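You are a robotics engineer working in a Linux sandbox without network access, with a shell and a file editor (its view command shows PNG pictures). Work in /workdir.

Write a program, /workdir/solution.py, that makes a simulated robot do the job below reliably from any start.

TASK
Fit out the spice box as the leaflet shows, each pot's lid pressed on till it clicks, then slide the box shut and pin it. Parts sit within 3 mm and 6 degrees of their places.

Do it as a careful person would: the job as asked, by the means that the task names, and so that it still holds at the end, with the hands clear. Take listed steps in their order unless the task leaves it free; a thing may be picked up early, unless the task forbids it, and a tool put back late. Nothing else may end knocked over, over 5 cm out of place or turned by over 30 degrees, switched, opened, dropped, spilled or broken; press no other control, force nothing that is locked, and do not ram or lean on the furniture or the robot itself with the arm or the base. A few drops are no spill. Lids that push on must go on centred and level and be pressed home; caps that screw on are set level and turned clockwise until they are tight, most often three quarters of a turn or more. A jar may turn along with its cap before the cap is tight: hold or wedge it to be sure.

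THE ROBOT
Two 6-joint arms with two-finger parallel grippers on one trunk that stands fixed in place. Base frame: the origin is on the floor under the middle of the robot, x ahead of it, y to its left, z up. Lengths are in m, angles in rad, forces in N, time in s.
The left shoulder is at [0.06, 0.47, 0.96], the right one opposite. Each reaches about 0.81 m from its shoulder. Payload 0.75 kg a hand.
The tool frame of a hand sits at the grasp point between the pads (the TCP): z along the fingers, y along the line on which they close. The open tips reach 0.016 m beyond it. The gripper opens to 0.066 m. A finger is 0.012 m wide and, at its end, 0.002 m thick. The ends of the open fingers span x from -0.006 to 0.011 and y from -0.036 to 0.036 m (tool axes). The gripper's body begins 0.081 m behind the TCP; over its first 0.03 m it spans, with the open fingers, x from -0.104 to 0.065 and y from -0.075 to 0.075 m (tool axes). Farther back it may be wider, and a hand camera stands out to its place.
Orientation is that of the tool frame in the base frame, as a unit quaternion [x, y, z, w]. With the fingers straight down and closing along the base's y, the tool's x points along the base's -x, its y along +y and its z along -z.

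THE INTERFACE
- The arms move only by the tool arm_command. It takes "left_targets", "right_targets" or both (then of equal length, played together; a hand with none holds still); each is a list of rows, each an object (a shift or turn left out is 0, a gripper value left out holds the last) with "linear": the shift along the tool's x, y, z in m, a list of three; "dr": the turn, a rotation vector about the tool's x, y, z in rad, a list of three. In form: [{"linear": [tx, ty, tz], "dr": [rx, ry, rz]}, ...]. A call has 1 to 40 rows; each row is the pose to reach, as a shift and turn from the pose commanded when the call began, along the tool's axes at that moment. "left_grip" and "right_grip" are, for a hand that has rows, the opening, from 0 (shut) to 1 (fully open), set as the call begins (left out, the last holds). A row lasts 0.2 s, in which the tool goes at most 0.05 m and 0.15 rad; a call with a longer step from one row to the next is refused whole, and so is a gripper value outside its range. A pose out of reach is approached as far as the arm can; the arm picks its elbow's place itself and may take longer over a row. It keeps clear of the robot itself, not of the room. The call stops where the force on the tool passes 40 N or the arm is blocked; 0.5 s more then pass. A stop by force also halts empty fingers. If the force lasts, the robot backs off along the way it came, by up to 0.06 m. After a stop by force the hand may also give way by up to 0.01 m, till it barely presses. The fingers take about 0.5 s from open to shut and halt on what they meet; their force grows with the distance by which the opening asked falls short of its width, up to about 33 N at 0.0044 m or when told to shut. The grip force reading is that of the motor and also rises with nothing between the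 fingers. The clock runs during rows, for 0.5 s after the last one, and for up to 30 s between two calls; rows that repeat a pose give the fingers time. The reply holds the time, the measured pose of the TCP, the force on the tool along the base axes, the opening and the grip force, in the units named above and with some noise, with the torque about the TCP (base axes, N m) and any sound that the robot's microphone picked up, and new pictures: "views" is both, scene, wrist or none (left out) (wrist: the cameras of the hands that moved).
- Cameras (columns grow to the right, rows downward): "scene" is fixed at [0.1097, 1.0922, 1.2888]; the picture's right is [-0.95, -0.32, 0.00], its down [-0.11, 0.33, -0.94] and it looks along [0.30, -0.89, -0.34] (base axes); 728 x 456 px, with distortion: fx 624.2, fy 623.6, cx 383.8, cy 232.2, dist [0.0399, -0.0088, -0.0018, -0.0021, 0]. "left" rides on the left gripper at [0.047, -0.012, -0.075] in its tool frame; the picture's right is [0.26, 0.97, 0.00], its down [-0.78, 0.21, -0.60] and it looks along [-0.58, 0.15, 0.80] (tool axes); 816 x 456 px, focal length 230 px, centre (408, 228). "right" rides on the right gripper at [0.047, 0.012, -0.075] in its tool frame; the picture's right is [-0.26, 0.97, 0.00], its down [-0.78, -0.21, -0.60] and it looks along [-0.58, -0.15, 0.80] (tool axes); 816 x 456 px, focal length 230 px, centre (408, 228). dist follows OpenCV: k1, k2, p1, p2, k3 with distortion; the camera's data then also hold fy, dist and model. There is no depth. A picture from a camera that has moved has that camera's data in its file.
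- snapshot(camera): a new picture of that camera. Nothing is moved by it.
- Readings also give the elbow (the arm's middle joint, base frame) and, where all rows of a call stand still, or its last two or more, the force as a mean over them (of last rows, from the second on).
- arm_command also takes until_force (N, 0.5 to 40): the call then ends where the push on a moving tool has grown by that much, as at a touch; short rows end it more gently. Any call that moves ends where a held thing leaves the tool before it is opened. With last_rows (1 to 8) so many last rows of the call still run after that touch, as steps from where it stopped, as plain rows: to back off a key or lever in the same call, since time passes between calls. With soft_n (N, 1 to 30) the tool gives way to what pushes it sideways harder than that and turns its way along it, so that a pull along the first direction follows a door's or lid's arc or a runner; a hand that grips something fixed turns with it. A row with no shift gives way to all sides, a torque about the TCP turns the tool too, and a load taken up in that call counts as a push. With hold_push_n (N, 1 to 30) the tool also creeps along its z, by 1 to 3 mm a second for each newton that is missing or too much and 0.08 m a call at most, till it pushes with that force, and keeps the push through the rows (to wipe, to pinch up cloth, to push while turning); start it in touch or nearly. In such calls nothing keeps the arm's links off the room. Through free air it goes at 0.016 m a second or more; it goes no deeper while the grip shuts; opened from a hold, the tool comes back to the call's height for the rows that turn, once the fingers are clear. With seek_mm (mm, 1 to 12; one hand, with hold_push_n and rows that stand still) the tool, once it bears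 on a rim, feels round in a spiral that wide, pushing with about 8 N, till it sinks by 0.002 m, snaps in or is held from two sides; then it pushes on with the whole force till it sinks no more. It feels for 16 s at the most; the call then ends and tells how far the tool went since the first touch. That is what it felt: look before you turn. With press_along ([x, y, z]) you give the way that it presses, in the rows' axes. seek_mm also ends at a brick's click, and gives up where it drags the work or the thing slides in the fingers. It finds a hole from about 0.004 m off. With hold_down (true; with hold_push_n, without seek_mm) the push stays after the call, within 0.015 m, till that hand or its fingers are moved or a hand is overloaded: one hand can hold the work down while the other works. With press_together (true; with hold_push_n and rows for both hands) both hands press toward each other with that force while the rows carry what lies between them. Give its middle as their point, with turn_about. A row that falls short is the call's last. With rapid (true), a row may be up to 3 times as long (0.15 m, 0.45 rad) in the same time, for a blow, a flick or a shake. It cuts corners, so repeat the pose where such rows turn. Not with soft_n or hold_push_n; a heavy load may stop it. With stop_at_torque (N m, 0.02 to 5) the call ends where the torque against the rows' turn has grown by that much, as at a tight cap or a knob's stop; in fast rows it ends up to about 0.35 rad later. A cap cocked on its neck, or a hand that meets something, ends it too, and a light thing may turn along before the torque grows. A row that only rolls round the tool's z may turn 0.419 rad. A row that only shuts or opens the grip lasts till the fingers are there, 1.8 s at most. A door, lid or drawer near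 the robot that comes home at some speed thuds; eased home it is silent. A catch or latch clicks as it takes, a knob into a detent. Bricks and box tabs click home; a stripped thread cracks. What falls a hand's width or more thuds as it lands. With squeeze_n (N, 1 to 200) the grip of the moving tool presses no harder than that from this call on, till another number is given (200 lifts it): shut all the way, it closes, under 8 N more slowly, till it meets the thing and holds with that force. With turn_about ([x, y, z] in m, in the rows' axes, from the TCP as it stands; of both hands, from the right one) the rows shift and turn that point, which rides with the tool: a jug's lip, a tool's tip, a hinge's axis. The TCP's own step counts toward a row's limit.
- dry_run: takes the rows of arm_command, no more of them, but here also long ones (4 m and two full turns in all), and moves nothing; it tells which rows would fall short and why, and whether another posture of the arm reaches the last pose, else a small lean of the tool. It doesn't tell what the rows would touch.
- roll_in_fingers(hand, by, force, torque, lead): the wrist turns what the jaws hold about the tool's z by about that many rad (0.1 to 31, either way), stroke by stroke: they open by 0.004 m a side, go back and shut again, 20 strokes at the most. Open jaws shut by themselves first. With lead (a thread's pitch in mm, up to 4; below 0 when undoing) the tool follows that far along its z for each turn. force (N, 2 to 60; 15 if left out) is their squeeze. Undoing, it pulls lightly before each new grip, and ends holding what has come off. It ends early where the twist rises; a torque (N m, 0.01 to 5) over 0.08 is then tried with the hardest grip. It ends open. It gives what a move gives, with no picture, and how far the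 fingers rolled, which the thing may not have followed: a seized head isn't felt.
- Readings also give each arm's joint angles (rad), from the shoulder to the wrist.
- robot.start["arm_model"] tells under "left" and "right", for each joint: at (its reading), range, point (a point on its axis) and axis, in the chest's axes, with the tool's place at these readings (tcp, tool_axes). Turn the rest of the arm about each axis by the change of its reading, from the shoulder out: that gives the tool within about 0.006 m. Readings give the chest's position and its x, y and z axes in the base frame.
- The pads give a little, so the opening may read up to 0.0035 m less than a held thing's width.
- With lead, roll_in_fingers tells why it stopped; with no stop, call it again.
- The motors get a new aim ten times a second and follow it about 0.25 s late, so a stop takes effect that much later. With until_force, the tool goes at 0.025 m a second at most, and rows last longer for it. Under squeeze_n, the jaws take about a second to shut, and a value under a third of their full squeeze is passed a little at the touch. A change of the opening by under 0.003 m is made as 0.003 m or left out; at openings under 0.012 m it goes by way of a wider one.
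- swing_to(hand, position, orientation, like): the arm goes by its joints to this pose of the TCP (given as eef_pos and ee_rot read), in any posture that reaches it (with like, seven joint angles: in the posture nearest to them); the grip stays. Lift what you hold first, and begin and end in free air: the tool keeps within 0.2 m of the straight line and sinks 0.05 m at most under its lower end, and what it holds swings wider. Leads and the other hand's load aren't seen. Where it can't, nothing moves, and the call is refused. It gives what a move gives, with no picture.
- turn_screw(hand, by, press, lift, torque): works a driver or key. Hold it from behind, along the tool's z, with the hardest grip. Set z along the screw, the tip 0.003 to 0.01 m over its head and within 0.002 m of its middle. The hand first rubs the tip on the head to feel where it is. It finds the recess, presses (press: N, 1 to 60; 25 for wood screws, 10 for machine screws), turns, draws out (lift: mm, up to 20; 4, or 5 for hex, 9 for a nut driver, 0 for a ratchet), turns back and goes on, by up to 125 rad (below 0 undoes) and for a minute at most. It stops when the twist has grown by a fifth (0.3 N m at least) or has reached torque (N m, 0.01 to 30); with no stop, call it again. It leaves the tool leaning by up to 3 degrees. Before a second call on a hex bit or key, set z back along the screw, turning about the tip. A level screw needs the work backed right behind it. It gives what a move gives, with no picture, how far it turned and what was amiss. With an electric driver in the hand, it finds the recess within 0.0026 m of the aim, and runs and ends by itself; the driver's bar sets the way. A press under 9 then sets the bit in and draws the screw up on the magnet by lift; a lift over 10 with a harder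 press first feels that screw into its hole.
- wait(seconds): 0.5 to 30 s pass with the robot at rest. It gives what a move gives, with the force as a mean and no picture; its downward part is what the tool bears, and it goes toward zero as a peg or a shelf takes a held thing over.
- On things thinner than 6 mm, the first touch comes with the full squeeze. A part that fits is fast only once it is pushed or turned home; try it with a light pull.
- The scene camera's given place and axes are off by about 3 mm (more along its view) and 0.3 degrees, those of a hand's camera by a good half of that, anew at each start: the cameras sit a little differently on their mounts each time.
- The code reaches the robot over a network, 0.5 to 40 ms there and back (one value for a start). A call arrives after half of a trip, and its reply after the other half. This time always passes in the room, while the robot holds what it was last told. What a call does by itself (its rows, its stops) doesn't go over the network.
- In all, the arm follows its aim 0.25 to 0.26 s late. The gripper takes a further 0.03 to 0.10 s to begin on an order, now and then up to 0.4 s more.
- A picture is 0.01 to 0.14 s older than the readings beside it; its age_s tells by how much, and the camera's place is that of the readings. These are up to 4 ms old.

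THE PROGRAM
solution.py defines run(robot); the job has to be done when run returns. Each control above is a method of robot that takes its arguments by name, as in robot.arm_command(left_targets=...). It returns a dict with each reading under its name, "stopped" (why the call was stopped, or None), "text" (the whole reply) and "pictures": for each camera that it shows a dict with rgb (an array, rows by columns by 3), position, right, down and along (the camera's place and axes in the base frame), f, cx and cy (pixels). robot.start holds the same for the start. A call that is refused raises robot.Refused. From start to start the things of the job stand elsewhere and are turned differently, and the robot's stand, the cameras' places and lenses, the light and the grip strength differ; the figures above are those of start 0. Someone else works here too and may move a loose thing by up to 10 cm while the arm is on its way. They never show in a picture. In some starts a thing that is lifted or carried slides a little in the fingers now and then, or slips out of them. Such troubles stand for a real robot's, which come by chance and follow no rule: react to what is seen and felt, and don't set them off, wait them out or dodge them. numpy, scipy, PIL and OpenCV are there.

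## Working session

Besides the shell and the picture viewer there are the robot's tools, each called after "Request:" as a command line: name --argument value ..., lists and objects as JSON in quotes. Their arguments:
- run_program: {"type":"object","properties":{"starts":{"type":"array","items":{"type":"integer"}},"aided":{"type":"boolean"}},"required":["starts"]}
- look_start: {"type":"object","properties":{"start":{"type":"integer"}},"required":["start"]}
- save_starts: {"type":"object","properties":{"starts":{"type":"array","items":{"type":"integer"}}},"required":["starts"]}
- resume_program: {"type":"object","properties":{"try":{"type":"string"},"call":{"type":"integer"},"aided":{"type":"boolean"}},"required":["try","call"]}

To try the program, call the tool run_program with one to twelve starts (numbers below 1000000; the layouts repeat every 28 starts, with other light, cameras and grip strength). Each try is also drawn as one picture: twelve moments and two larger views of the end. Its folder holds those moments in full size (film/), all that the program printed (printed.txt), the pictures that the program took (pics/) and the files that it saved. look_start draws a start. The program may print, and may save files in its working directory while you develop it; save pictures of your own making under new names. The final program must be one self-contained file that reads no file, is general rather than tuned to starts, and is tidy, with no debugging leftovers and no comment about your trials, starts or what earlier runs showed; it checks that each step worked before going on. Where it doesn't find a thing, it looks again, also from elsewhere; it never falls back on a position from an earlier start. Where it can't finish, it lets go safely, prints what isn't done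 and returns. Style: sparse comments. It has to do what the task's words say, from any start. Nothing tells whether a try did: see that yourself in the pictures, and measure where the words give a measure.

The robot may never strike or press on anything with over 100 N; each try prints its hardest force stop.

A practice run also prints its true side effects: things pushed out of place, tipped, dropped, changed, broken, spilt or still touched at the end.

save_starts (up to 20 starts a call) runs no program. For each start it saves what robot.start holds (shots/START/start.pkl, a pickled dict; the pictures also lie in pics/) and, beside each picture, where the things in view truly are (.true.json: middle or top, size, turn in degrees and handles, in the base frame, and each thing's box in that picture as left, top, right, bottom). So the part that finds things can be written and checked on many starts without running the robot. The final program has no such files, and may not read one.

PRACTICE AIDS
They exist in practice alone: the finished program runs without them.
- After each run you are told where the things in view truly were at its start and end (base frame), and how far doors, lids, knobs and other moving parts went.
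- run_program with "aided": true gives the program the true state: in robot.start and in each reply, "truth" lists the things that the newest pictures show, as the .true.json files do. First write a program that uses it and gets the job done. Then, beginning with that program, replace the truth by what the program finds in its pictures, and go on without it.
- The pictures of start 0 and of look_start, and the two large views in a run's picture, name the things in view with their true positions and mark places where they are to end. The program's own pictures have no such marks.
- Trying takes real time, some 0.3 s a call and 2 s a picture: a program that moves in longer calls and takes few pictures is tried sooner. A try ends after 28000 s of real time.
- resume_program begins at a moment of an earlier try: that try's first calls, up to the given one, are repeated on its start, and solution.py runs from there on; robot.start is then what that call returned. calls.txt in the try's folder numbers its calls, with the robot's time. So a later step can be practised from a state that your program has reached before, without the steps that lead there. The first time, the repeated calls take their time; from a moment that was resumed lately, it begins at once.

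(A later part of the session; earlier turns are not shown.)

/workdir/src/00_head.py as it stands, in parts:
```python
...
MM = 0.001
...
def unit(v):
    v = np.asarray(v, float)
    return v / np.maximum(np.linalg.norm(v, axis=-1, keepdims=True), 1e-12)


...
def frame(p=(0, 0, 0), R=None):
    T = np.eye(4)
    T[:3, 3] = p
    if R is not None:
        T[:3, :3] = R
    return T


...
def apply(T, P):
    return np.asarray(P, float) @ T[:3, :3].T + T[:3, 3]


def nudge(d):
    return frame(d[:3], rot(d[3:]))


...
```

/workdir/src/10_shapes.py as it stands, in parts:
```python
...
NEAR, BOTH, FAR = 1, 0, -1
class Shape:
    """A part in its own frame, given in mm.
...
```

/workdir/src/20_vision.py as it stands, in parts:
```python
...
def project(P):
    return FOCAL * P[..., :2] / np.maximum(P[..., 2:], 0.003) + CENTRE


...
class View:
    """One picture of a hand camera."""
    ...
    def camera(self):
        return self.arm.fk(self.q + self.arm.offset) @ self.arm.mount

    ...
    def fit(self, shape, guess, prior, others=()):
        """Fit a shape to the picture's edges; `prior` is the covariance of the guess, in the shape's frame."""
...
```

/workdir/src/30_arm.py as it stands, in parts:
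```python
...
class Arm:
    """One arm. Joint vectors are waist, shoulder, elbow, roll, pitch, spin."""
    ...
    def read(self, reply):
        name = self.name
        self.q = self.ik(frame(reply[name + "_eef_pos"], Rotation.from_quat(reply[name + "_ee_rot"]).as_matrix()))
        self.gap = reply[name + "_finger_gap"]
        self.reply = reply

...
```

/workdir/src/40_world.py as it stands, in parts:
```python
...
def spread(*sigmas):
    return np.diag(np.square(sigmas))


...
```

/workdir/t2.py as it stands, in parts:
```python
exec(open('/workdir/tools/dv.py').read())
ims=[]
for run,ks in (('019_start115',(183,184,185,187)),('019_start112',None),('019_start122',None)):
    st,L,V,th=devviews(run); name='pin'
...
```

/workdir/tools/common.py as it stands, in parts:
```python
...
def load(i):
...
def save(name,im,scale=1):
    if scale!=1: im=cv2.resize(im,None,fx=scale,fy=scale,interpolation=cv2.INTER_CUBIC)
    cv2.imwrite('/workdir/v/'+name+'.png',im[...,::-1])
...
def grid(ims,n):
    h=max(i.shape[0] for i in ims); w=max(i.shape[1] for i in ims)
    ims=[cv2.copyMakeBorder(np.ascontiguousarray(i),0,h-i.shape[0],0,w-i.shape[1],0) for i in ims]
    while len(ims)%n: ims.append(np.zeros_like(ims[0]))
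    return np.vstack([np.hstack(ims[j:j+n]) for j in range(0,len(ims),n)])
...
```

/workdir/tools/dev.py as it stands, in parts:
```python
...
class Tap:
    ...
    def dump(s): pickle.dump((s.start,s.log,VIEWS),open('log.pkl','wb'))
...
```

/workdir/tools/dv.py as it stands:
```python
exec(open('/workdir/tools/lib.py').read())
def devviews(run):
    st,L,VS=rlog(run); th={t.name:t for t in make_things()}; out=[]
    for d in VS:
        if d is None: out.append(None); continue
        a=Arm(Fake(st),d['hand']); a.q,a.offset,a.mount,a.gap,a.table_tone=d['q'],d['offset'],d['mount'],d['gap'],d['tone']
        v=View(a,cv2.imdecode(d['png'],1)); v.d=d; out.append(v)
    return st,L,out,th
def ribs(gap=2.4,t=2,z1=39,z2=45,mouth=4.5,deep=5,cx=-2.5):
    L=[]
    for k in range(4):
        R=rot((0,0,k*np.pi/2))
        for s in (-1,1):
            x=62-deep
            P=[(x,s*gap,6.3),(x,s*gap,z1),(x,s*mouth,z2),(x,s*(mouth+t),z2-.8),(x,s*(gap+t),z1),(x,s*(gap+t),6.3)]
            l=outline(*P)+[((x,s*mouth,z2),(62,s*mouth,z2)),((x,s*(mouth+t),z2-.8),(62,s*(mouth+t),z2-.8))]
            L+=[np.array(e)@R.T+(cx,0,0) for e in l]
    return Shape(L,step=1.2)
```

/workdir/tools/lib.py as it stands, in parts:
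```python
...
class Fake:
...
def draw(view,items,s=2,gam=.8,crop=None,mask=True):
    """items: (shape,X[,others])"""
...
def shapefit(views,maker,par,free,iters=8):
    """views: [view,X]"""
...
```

```bash
cd /workdir; export OMP_NUM_THREADS=1 OPENBLAS_NUM_THREADS=1; cat > /tmp/p1.py <<'E'
exec(open('/workdir/tools/dv.py').read())
ims=[]
for run,idx in (('019_start112',(173,174,178)),('019_start114',(174,175,179)),('019_start120',(180,181,187)),('019_start123',(181,182,187))):
    st,L,V,th=devviews(run)
    for k in idx:
        v=V[k]; X=v.d['X']['pin']; c=project(apply(X,(0,0,.027)))
        im=draw(v,[],5,.7,crop=(c,450,400),mask=False); cv2.putText(im,run[-3:]+' v%d'%k,(5,20),0,.6,(255,255,255),2); ims.append(im)
save('a',grid(ims,3))
E
python3 /tmp/p1.py
```

```text
(no output)
```

View /workdir/v/a.png

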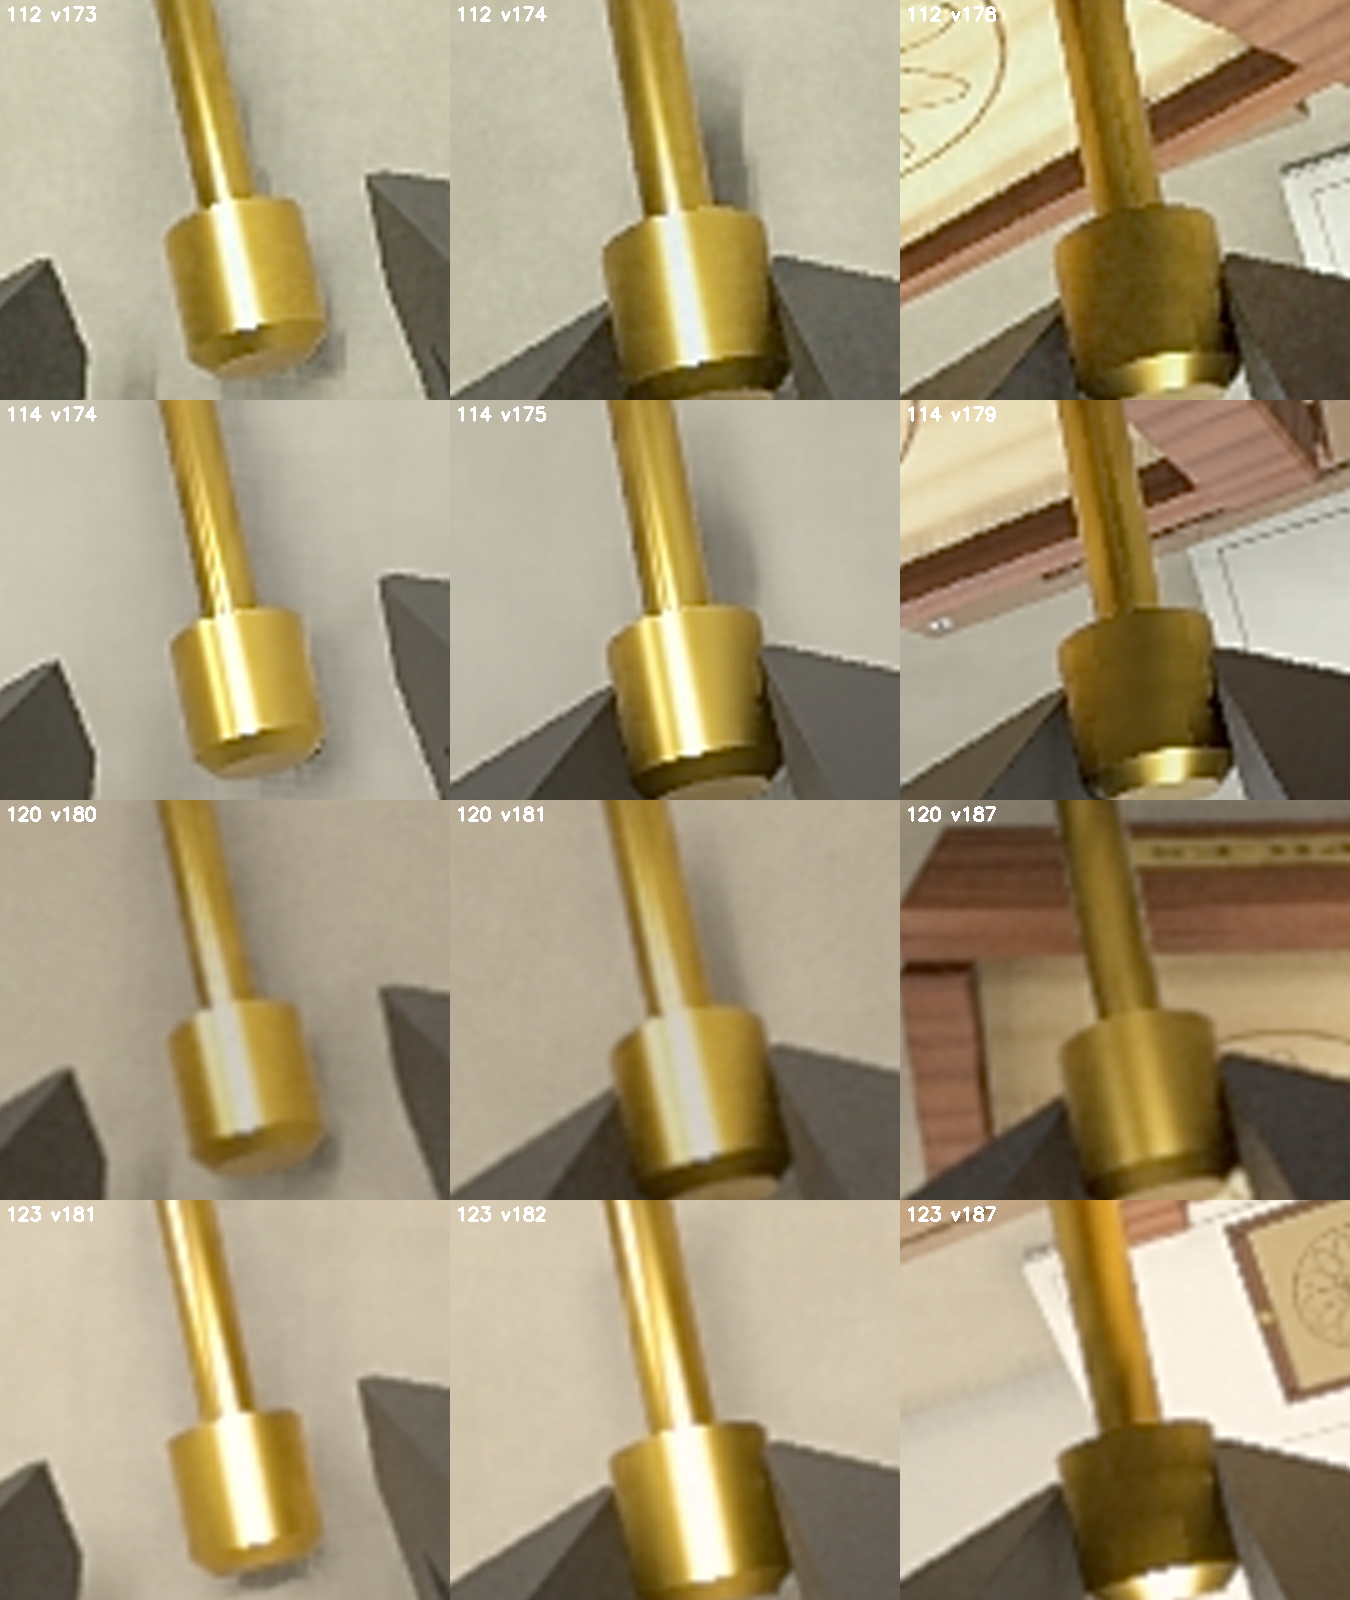

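```bash
cd /workdir; export OMP_NUM_THREADS=1 OPENBLAS_NUM_THREADS=1; cat > /tmp/p2.py <<'E'
exec(open('/workdir/tools/dv.py').read())
import pickle
out=[]
for run in sorted(glob.glob('/workdir/runs/01[6-9]*')):
    run=run.split('/')[-1]
    try: st,L,V,th=devviews(run)
    except Exception as e: print(run,e); continue
    for k,v in enumerate(V):
        if v is None or 'pin' not in v.d['X']: continue
        X=v.d['X']['pin']; far=np.linalg.norm(apply(X,(0,0,.022)))
        if far<.135 and (v.d['held']=='pin' or 'pin' in v.d['seen']):
            out.append((run,k,v.d,st))
    print(run,len(out))
S={r:{k:v for k,v in st.items() if k!='pictures'} for r,k,d,st in out}
pickle.dump((S,[(r,k,d) for r,k,d,st in out]),open('/tmp/pins.pkl','wb'))
E
python3 /tmp/p2.py | tail -3
cat > /tmp/pl.py <<'E'
exec(open('/workdir/tools/dv.py').read())
import pickle
S,D=pickle.load(open('/tmp/pins.pkl','rb'))
def mk(r,d):
    a=Arm(Fake(S[r]),d['hand']); a.q,a.offset,a.mount,a.gap,a.table_tone=d['q'],d['offset'],d['mount'],d['gap'],d['tone']
    v=View(a,cv2.imdecode(d['png'],1)); v.d=d; return v
E
cat > /tmp/p3.py <<'E'
exec(open('/tmp/pl.py').read())
def maker(neck,edge,crown,shaft,tip,taper,top=45,head=7):
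    return Shape(rings=[(head,edge,BOTH),(head,neck,BOTH),(tip,0,BOTH),(crown,top,BOTH),(shaft,taper,NEAR)],drums=[(tip,0,shaft,taper),(shaft,taper,shaft,neck),(head,neck,head,edge),(head,edge,crown,top)],step=0.9)
lying=[(r,k,d) for r,k,d in D if d['held']!='pin' and abs((mk(r,d).camera@d['X']['pin'])[2,2])<.3]
print(len(lying),len(D))
for sel in (lying[0::2],lying[1::2]):
    vs=[[mk(r,d),d['X']['pin'].copy()] for r,k,d in sel]
    par=dict(neck=30.1,edge=43.05,crown=5.1,shaft=2.95,tip=1.7,taper=3.9)
    par=shapefit(vs,maker,par,list(par),10)
ims=[]
for (v,X) in vs[:12]:
    ims.append(draw(v,[(maker(**par),X)],6,.7,crop=(project(apply(X,(0,0,.024))),400,560),mask=False))
save('a',grid(ims[:8],4))
E
python3 /tmp/p3.py
```

```text
019_start121 169
019_start122 193
019_start123 210
28 210
{'neck': 30.83, 'edge': 43.19, 'crown': 4.47, 'shaft': 2.96, 'tip': 1.84, 'taper': 2.93} [0.78 0.75 0.8  0.79 0.82 0.7  0.82 0.77 0.61 0.81 0.71 0.71 0.64 0.77]
{'neck': 30.62, 'edge': 42.99, 'crown': 4.83, 'shaft': 2.95, 'tip': 1.89, 'taper': 3.21} [0.76 0.8  0.81 0.76 0.79 0.85 0.7  0.73 0.73 0.74 0.76 0.75 0.73 0.71]
```

View /workdir/v/a.png

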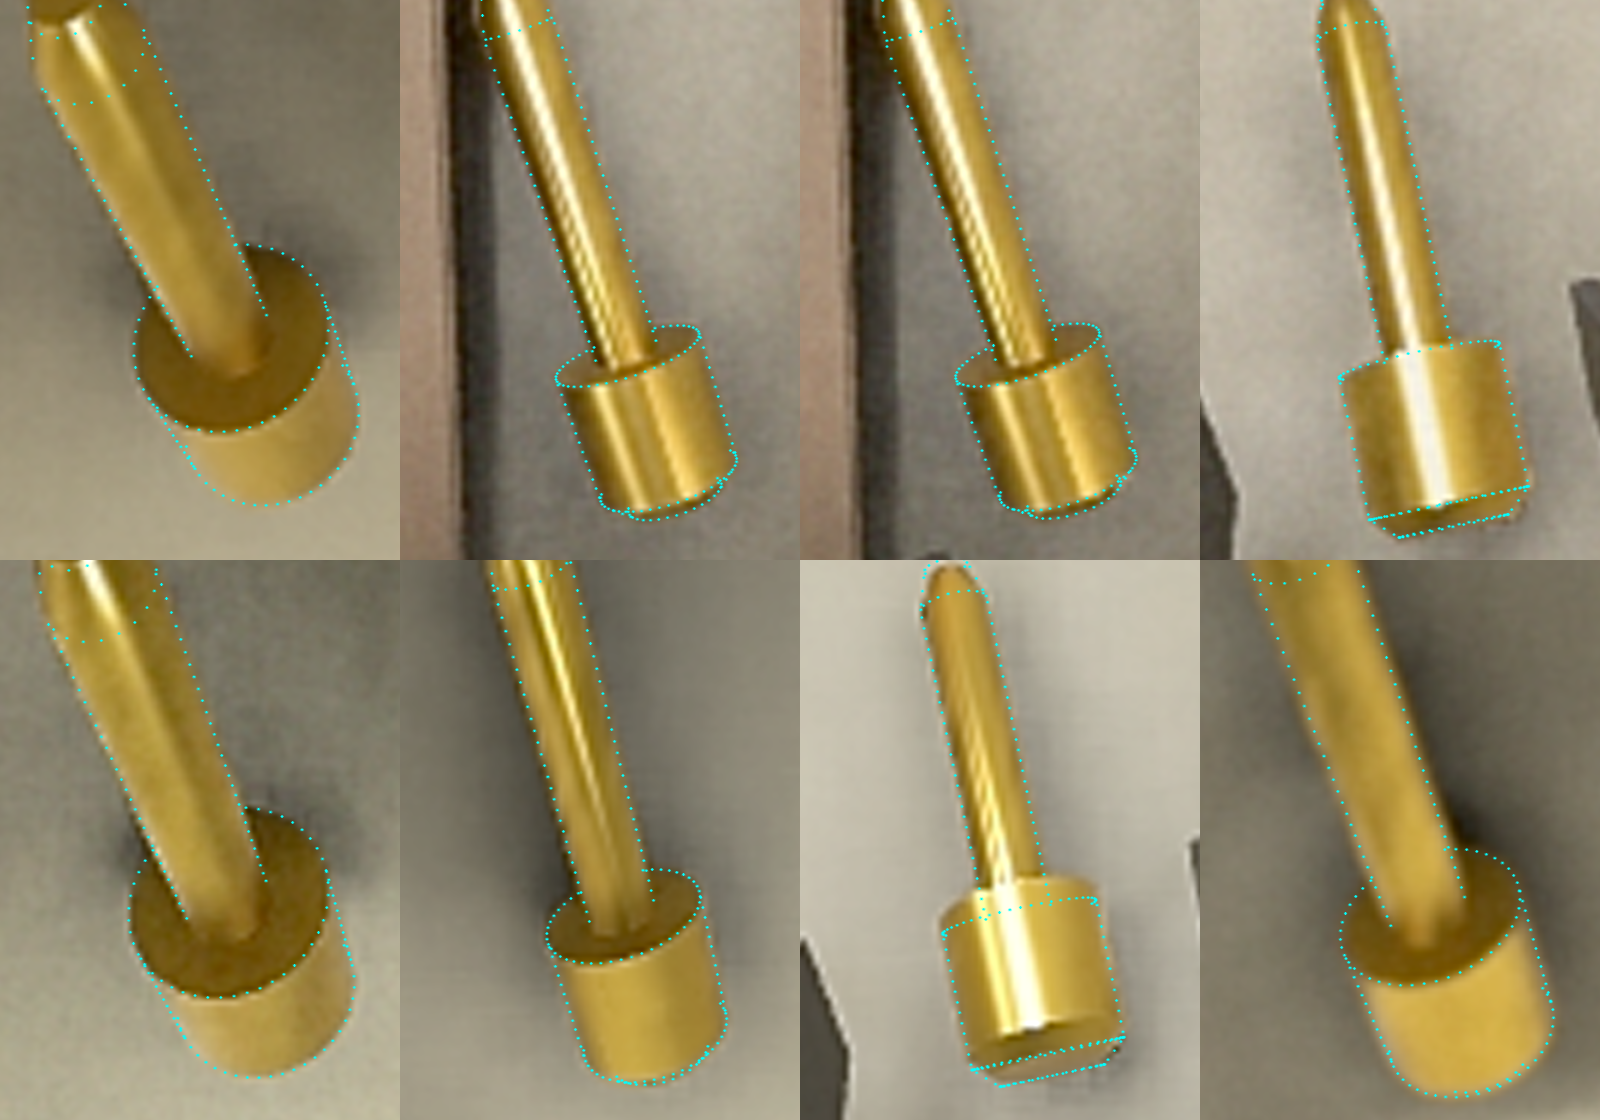

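```bash
cd /workdir; export OMP_NUM_THREADS=1 OPENBLAS_NUM_THREADS=1; cat > /tmp/p3.py <<'E'
exec(open('/tmp/pl.py').read())
def maker(neck,edge,crown,shaft,tip,taper,top=45,head=7,step=.9):
    return Shape(rings=[(head,edge,BOTH),(head,neck,BOTH),(tip,0,BOTH),(crown,top,BOTH)],drums=[(tip,0,shaft,taper),(shaft,taper,shaft,neck),(head,neck,head,edge),(head,edge,crown,top)],step=step)
lying=[(r,k,d) for r,k,d in D if d['held']!='pin' and abs((mk(r,d).camera@d['X']['pin'])[2,2])<.3]
held=[];seen=set()
for i,(r,k,d) in enumerate(D):
    if d['held']=='pin' and D[i-1][2]['held']!='pin': held.append((r,k,d))
print(len(lying),len(held))
par=dict(neck=30.7,edge=43.05,crown=5.1,shaft=2.95,tip=1.7,taper=3.3,top=45.01)
def realign(vs,par):
    sh=maker(**par)
    for e in vs:
        v,X=e; best=None
        for dz in (-2.5,0,2.5):
            for t in (-.1,0,.1):
                ax=X[:3,:3].T@np.cross(unit(X[:3,3]),X[:3,2]); ax=unit(ax)
                G=X@frame((0,0,.03))@nudge(np.r_[0,0,dz*MM,t*ax])@frame((0,0,-.03))
                m=v.fit(sh,G,spread(.001,.001,.001,.04,.04,.001))
                if best is None or m.quality>best.quality: best=m
        e[1]=best.X
vs=[[mk(r,d),d['X']['pin'].copy()] for r,k,d in lying+held]
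for it in range(2):
    realign(vs,par); par=shapefit(vs,maker,par,list(par),8)
for sel in (vs[:len(lying)],vs[len(lying):]): shapefit(sel,maker,par,list(par),8)
ims=[]
for (v,X) in vs[len(lying):][-10:]:
    ims.append(draw(v,[(maker(**par),X)],5,.7,crop=(project(apply(X,(0,0,.021))),320,620),mask=False))
save('a',grid(ims,5))
E
python3 /tmp/p3.py
```

```text
28 20
{'neck': 31.61, 'edge': 44.28, 'crown': 5.08, 'shaft': 2.98, 'tip': 1.74, 'taper': 2.81, 'top': 46.37} [0.84 0.82 0.8  0.84 0.8  0.83 0.79 0.8  0.85 0.84 0.88 0.87 0.84 0.87 0.82 0.75 0.66 0.76 0.82 0.77 0.85 0.76 0.74 0.76 0.82 0.78 0.86 0.74 0.79 0.88 0.77 0.92 0.79
 0.92 0.83 0.92 0.71 0.84 0.81 0.87 0.9  0.75 0.82 0.75 0.87 0.89 0.87 0.85]
{'neck': 31.94, 'edge': 44.64, 'crown': 5.04, 'shaft': 2.98, 'tip': 1.7, 'taper': 2.94, 'top': 46.72} [0.85 0.83 0.8  0.83 0.78 0.84 0.81 0.8  0.86 0.85 0.88 0.86 0.83 0.87 0.82 0.75 0.67 0.77 0.83 0.77 0.86 0.76 0.74 0.79 0.82 0.79 0.86 0.74 0.79 0.89 0.81 0.91 0.79
 0.92 0.84 0.92 0.71 0.84 0.8  0.86 0.9  0.75 0.83 0.78 0.87 0.88 0.88 0.84]
{'neck': 32.11, 'edge': 44.82, 'crown': 4.97, 'shaft': 3.0, 'tip': 1.66, 'taper': 3.04, 'top': 46.88} [0.86 0.84 0.79 0.81 0.77 0.85 0.82 0.8  0.87 0.85 0.88 0.85 0.84 0.87 0.83 0.74 0.68 0.78 0.83 0.76 0.85 0.76 0.74 0.8  0.82 0.79 0.86 0.76]
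{'neck': 31.95, 'edge': 44.64, 'crown': 4.99, 'shaft': 2.97, 'tip': 1.72, 'taper': 2.92, 'top': 46.71} [0.79 0.88 0.81 0.89 0.8  0.92 0.85 0.92 0.7  0.85 0.8  0.86 0.9  0.75 0.81 0.8  0.88 0.88 0.88 0.84]
```

View /workdir/v/a.png

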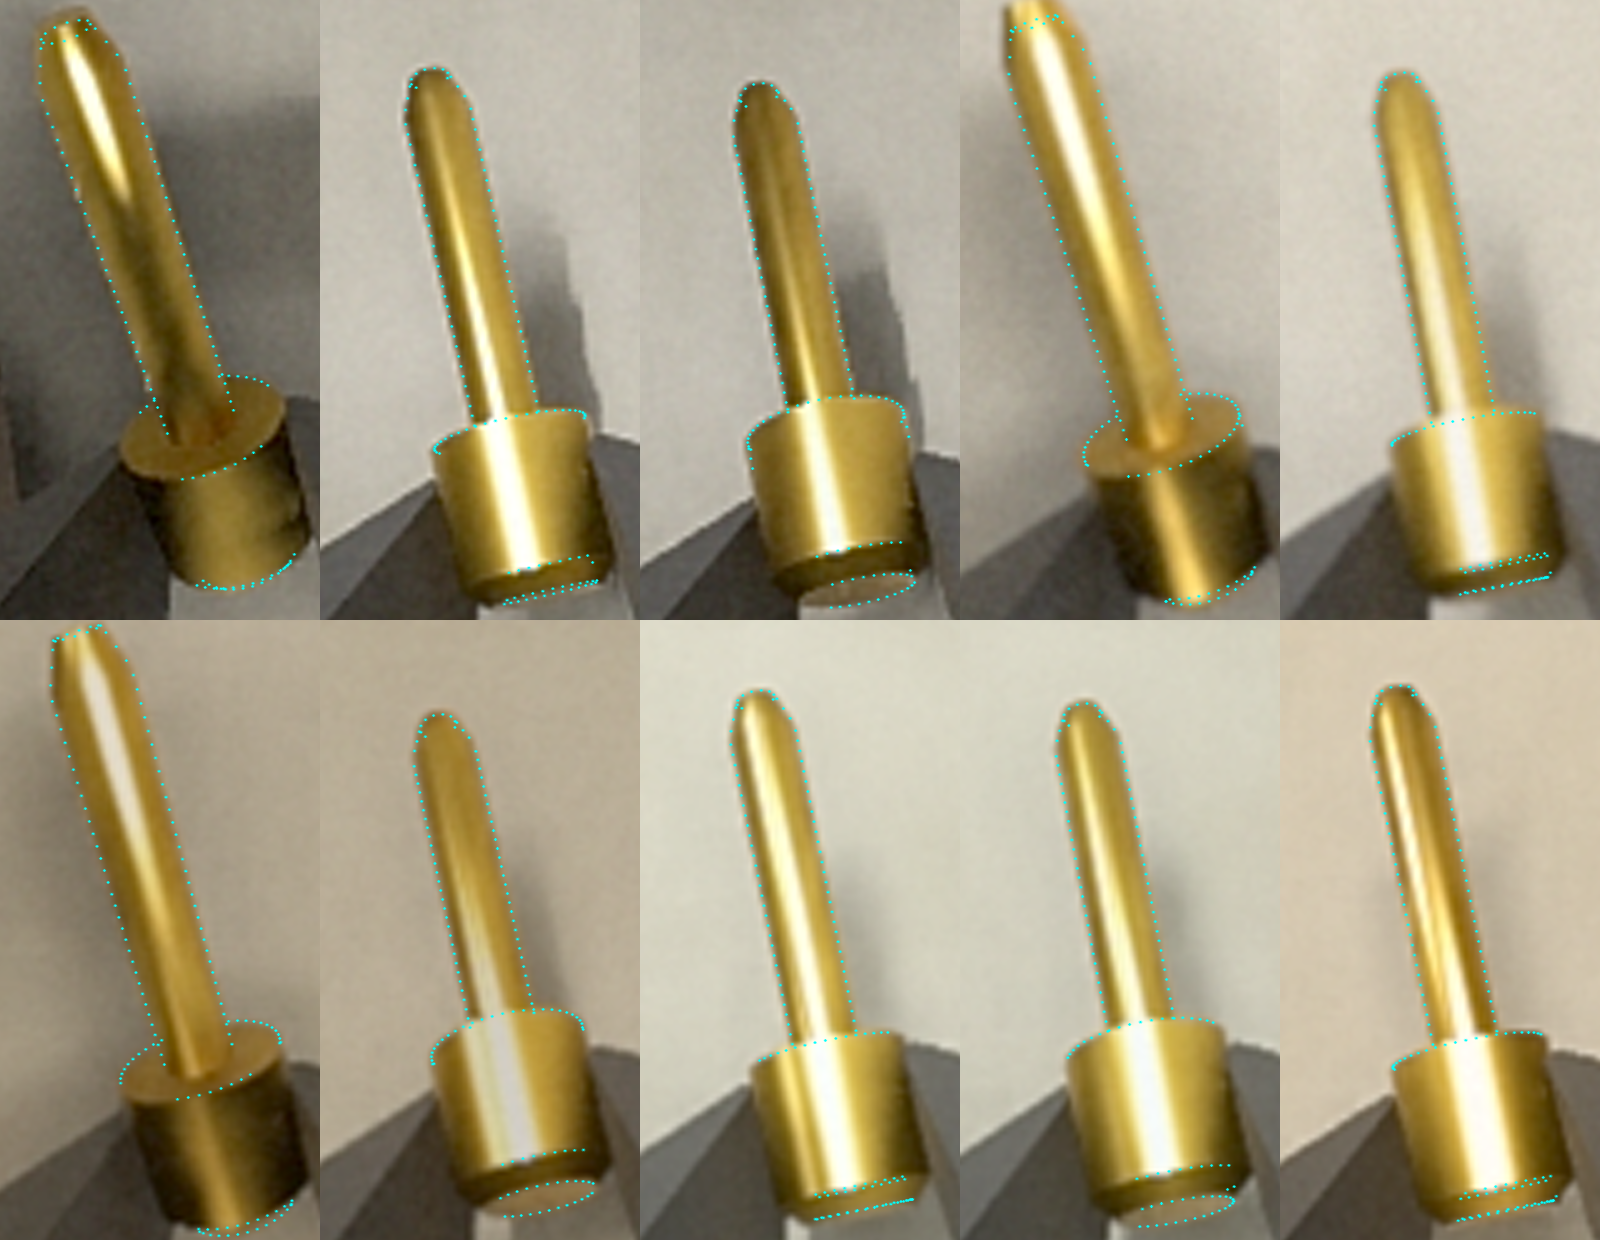

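```bash
cd /workdir; export OMP_NUM_THREADS=1 OPENBLAS_NUM_THREADS=1; sed -i 's/^par=dict(neck=30.7.*/par=dict(neck=33.2,edge=46.2,crown=5.05,shaft=2.99,tip=1.5,taper=3.5,top=48.2)/; s/for it in range(2):/for it in range(3):/' /tmp/p3.py; python3 /tmp/p3.py | cut -c1-130 | grep neck; grep -h "pin" runs/019_start1{12,14,20,22,23}/*.txt | grep -v "feel\|take\|fetch\|===\|reloc" | head -30
```

```text
{'neck': 32.48, 'edge': 45.25, 'crown': 4.88, 'shaft': 2.99, 'tip': 1.64, 'taper': 3.23, 'top': 47.27} [0.87 0.84 0.78 0.85 0.83 0
{'neck': 32.39, 'edge': 45.14, 'crown': 4.88, 'shaft': 2.99, 'tip': 1.66, 'taper': 3.13, 'top': 47.11} [0.87 0.84 0.78 0.85 0.83 0
{'neck': 32.39, 'edge': 45.15, 'crown': 4.88, 'shaft': 2.99, 'tip': 1.66, 'taper': 3.12, 'top': 47.11} [0.87 0.84 0.78 0.85 0.83 0
{'neck': 32.42, 'edge': 45.17, 'crown': 4.88, 'shaft': 3.0, 'tip': 1.63, 'taper': 3.14, 'top': 47.15} [0.87 0.84 0.78 0.85 0.83 0.
{'neck': 32.27, 'edge': 44.97, 'crown': 4.85, 'shaft': 2.96, 'tip': 1.69, 'taper': 3.08, 'top': 46.86} [0.79 0.88 0.84 0.91 0.79 0
[36 v16]   track pin q 0.79 seen 1.00 like 0.76 [ 7.1 -5.6  1.4 42.7  0.7  0.3]
[46 v23]   track pin q 0.76 seen 1.00 like 0.71 [-2.5  5.8  3.  20.8  5.2  0.1]
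[557 v163]   track pin q 0.65 seen 0.28 like 0.00 [ 0.1  4.9 -2.1  2.3  3.2  0.2]
[630 v183] locate pin q 0.77 seen 0.44 like 0.49 [ 0.7  0.3 -0.3 -0.9  0.3  0. ]
[630 v183] confirm pin True [ 0.7  0.3 -0.3]
[658 v173]   track pin q 0.69 seen 0.96 like 0.83 False
[661 v174]   track pin q 0.67 seen 1.00 like 0.87 False
[708 v186] locate pin q 0.80 seen 0.46 like 0.50 [ 1.3  1.7 -0.3 -1.3  0.1 -0. ]
[708 v186] confirm pin True [ 1.3  1.7 -0.3]
[20 v8]   track pin q 0.77 seen 1.00 like 0.95 [  8.5  -9.2   6.1 -66.7  10.8   0.1]
[46 v23]   track pin q 0.76 seen 0.40 like 0.89 [ 9.  -8.7  3.3 14.7  9.7  0.2]
[644 v179]   track pin q 0.68 seen 1.00 like 0.72 False
[650 v180]   track pin q 0.68 seen 1.00 like 0.74 False
[731 v203] locate pin q 0.72 seen 0.45 like 0.37 [ 1.2 -4.8  0.1  2.9  2.1 -0. ]
[731 v203] confirm pin True [ 1.2 -4.8  0.1]
[733 v204] locate pin q 0.84 seen 0.49 like 0.74 [ 1.6 -2.4 -0.1  0.3 -0.  -0. ]
[733 v204] confirm pin True [ 1.6 -2.4 -0.1]
[181 v60]   track pin q 0.64 seen 0.45 like 0.94 False
[643 v174]   track pin q 0.69 seen 1.00 like 0.76 False
[669 v183] TROUBLE the pin could not be brought over the box
[680 v186]   track pin q 0.67 seen 1.00 like 0.77 False
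[686 v187]   track pin q 0.64 seen 1.00 like 0.76 False
[733 v198] locate pin q 0.72 seen 0.44 like 0.39 [ 1.1 -3.7  0.   3.2  1.1  0. ]
[733 v198] confirm pin True [ 1.1 -3.7  0. ]
troubles: ['the pin could not be brought over the box']
[46 v23]   track pin q 0.72 seen 0.42 like 0.74 [  2.1  -4.3  -0.1 -10.9   0.7  -0. ]
[645 v175]   track pin q 0.70 seen 1.00 like 0.66 False
[648 v176]   track pin q 0.72 seen 0.85 like 0.47 False
[663 v180]   track pin q 0.66 seen 1.00 like 0.61 False
[731 v197] locate pin q 0.63 seen 0.43 like 0.22 [ 1.2 -3.7 -0.1  0.6  0.4  0. ]
```

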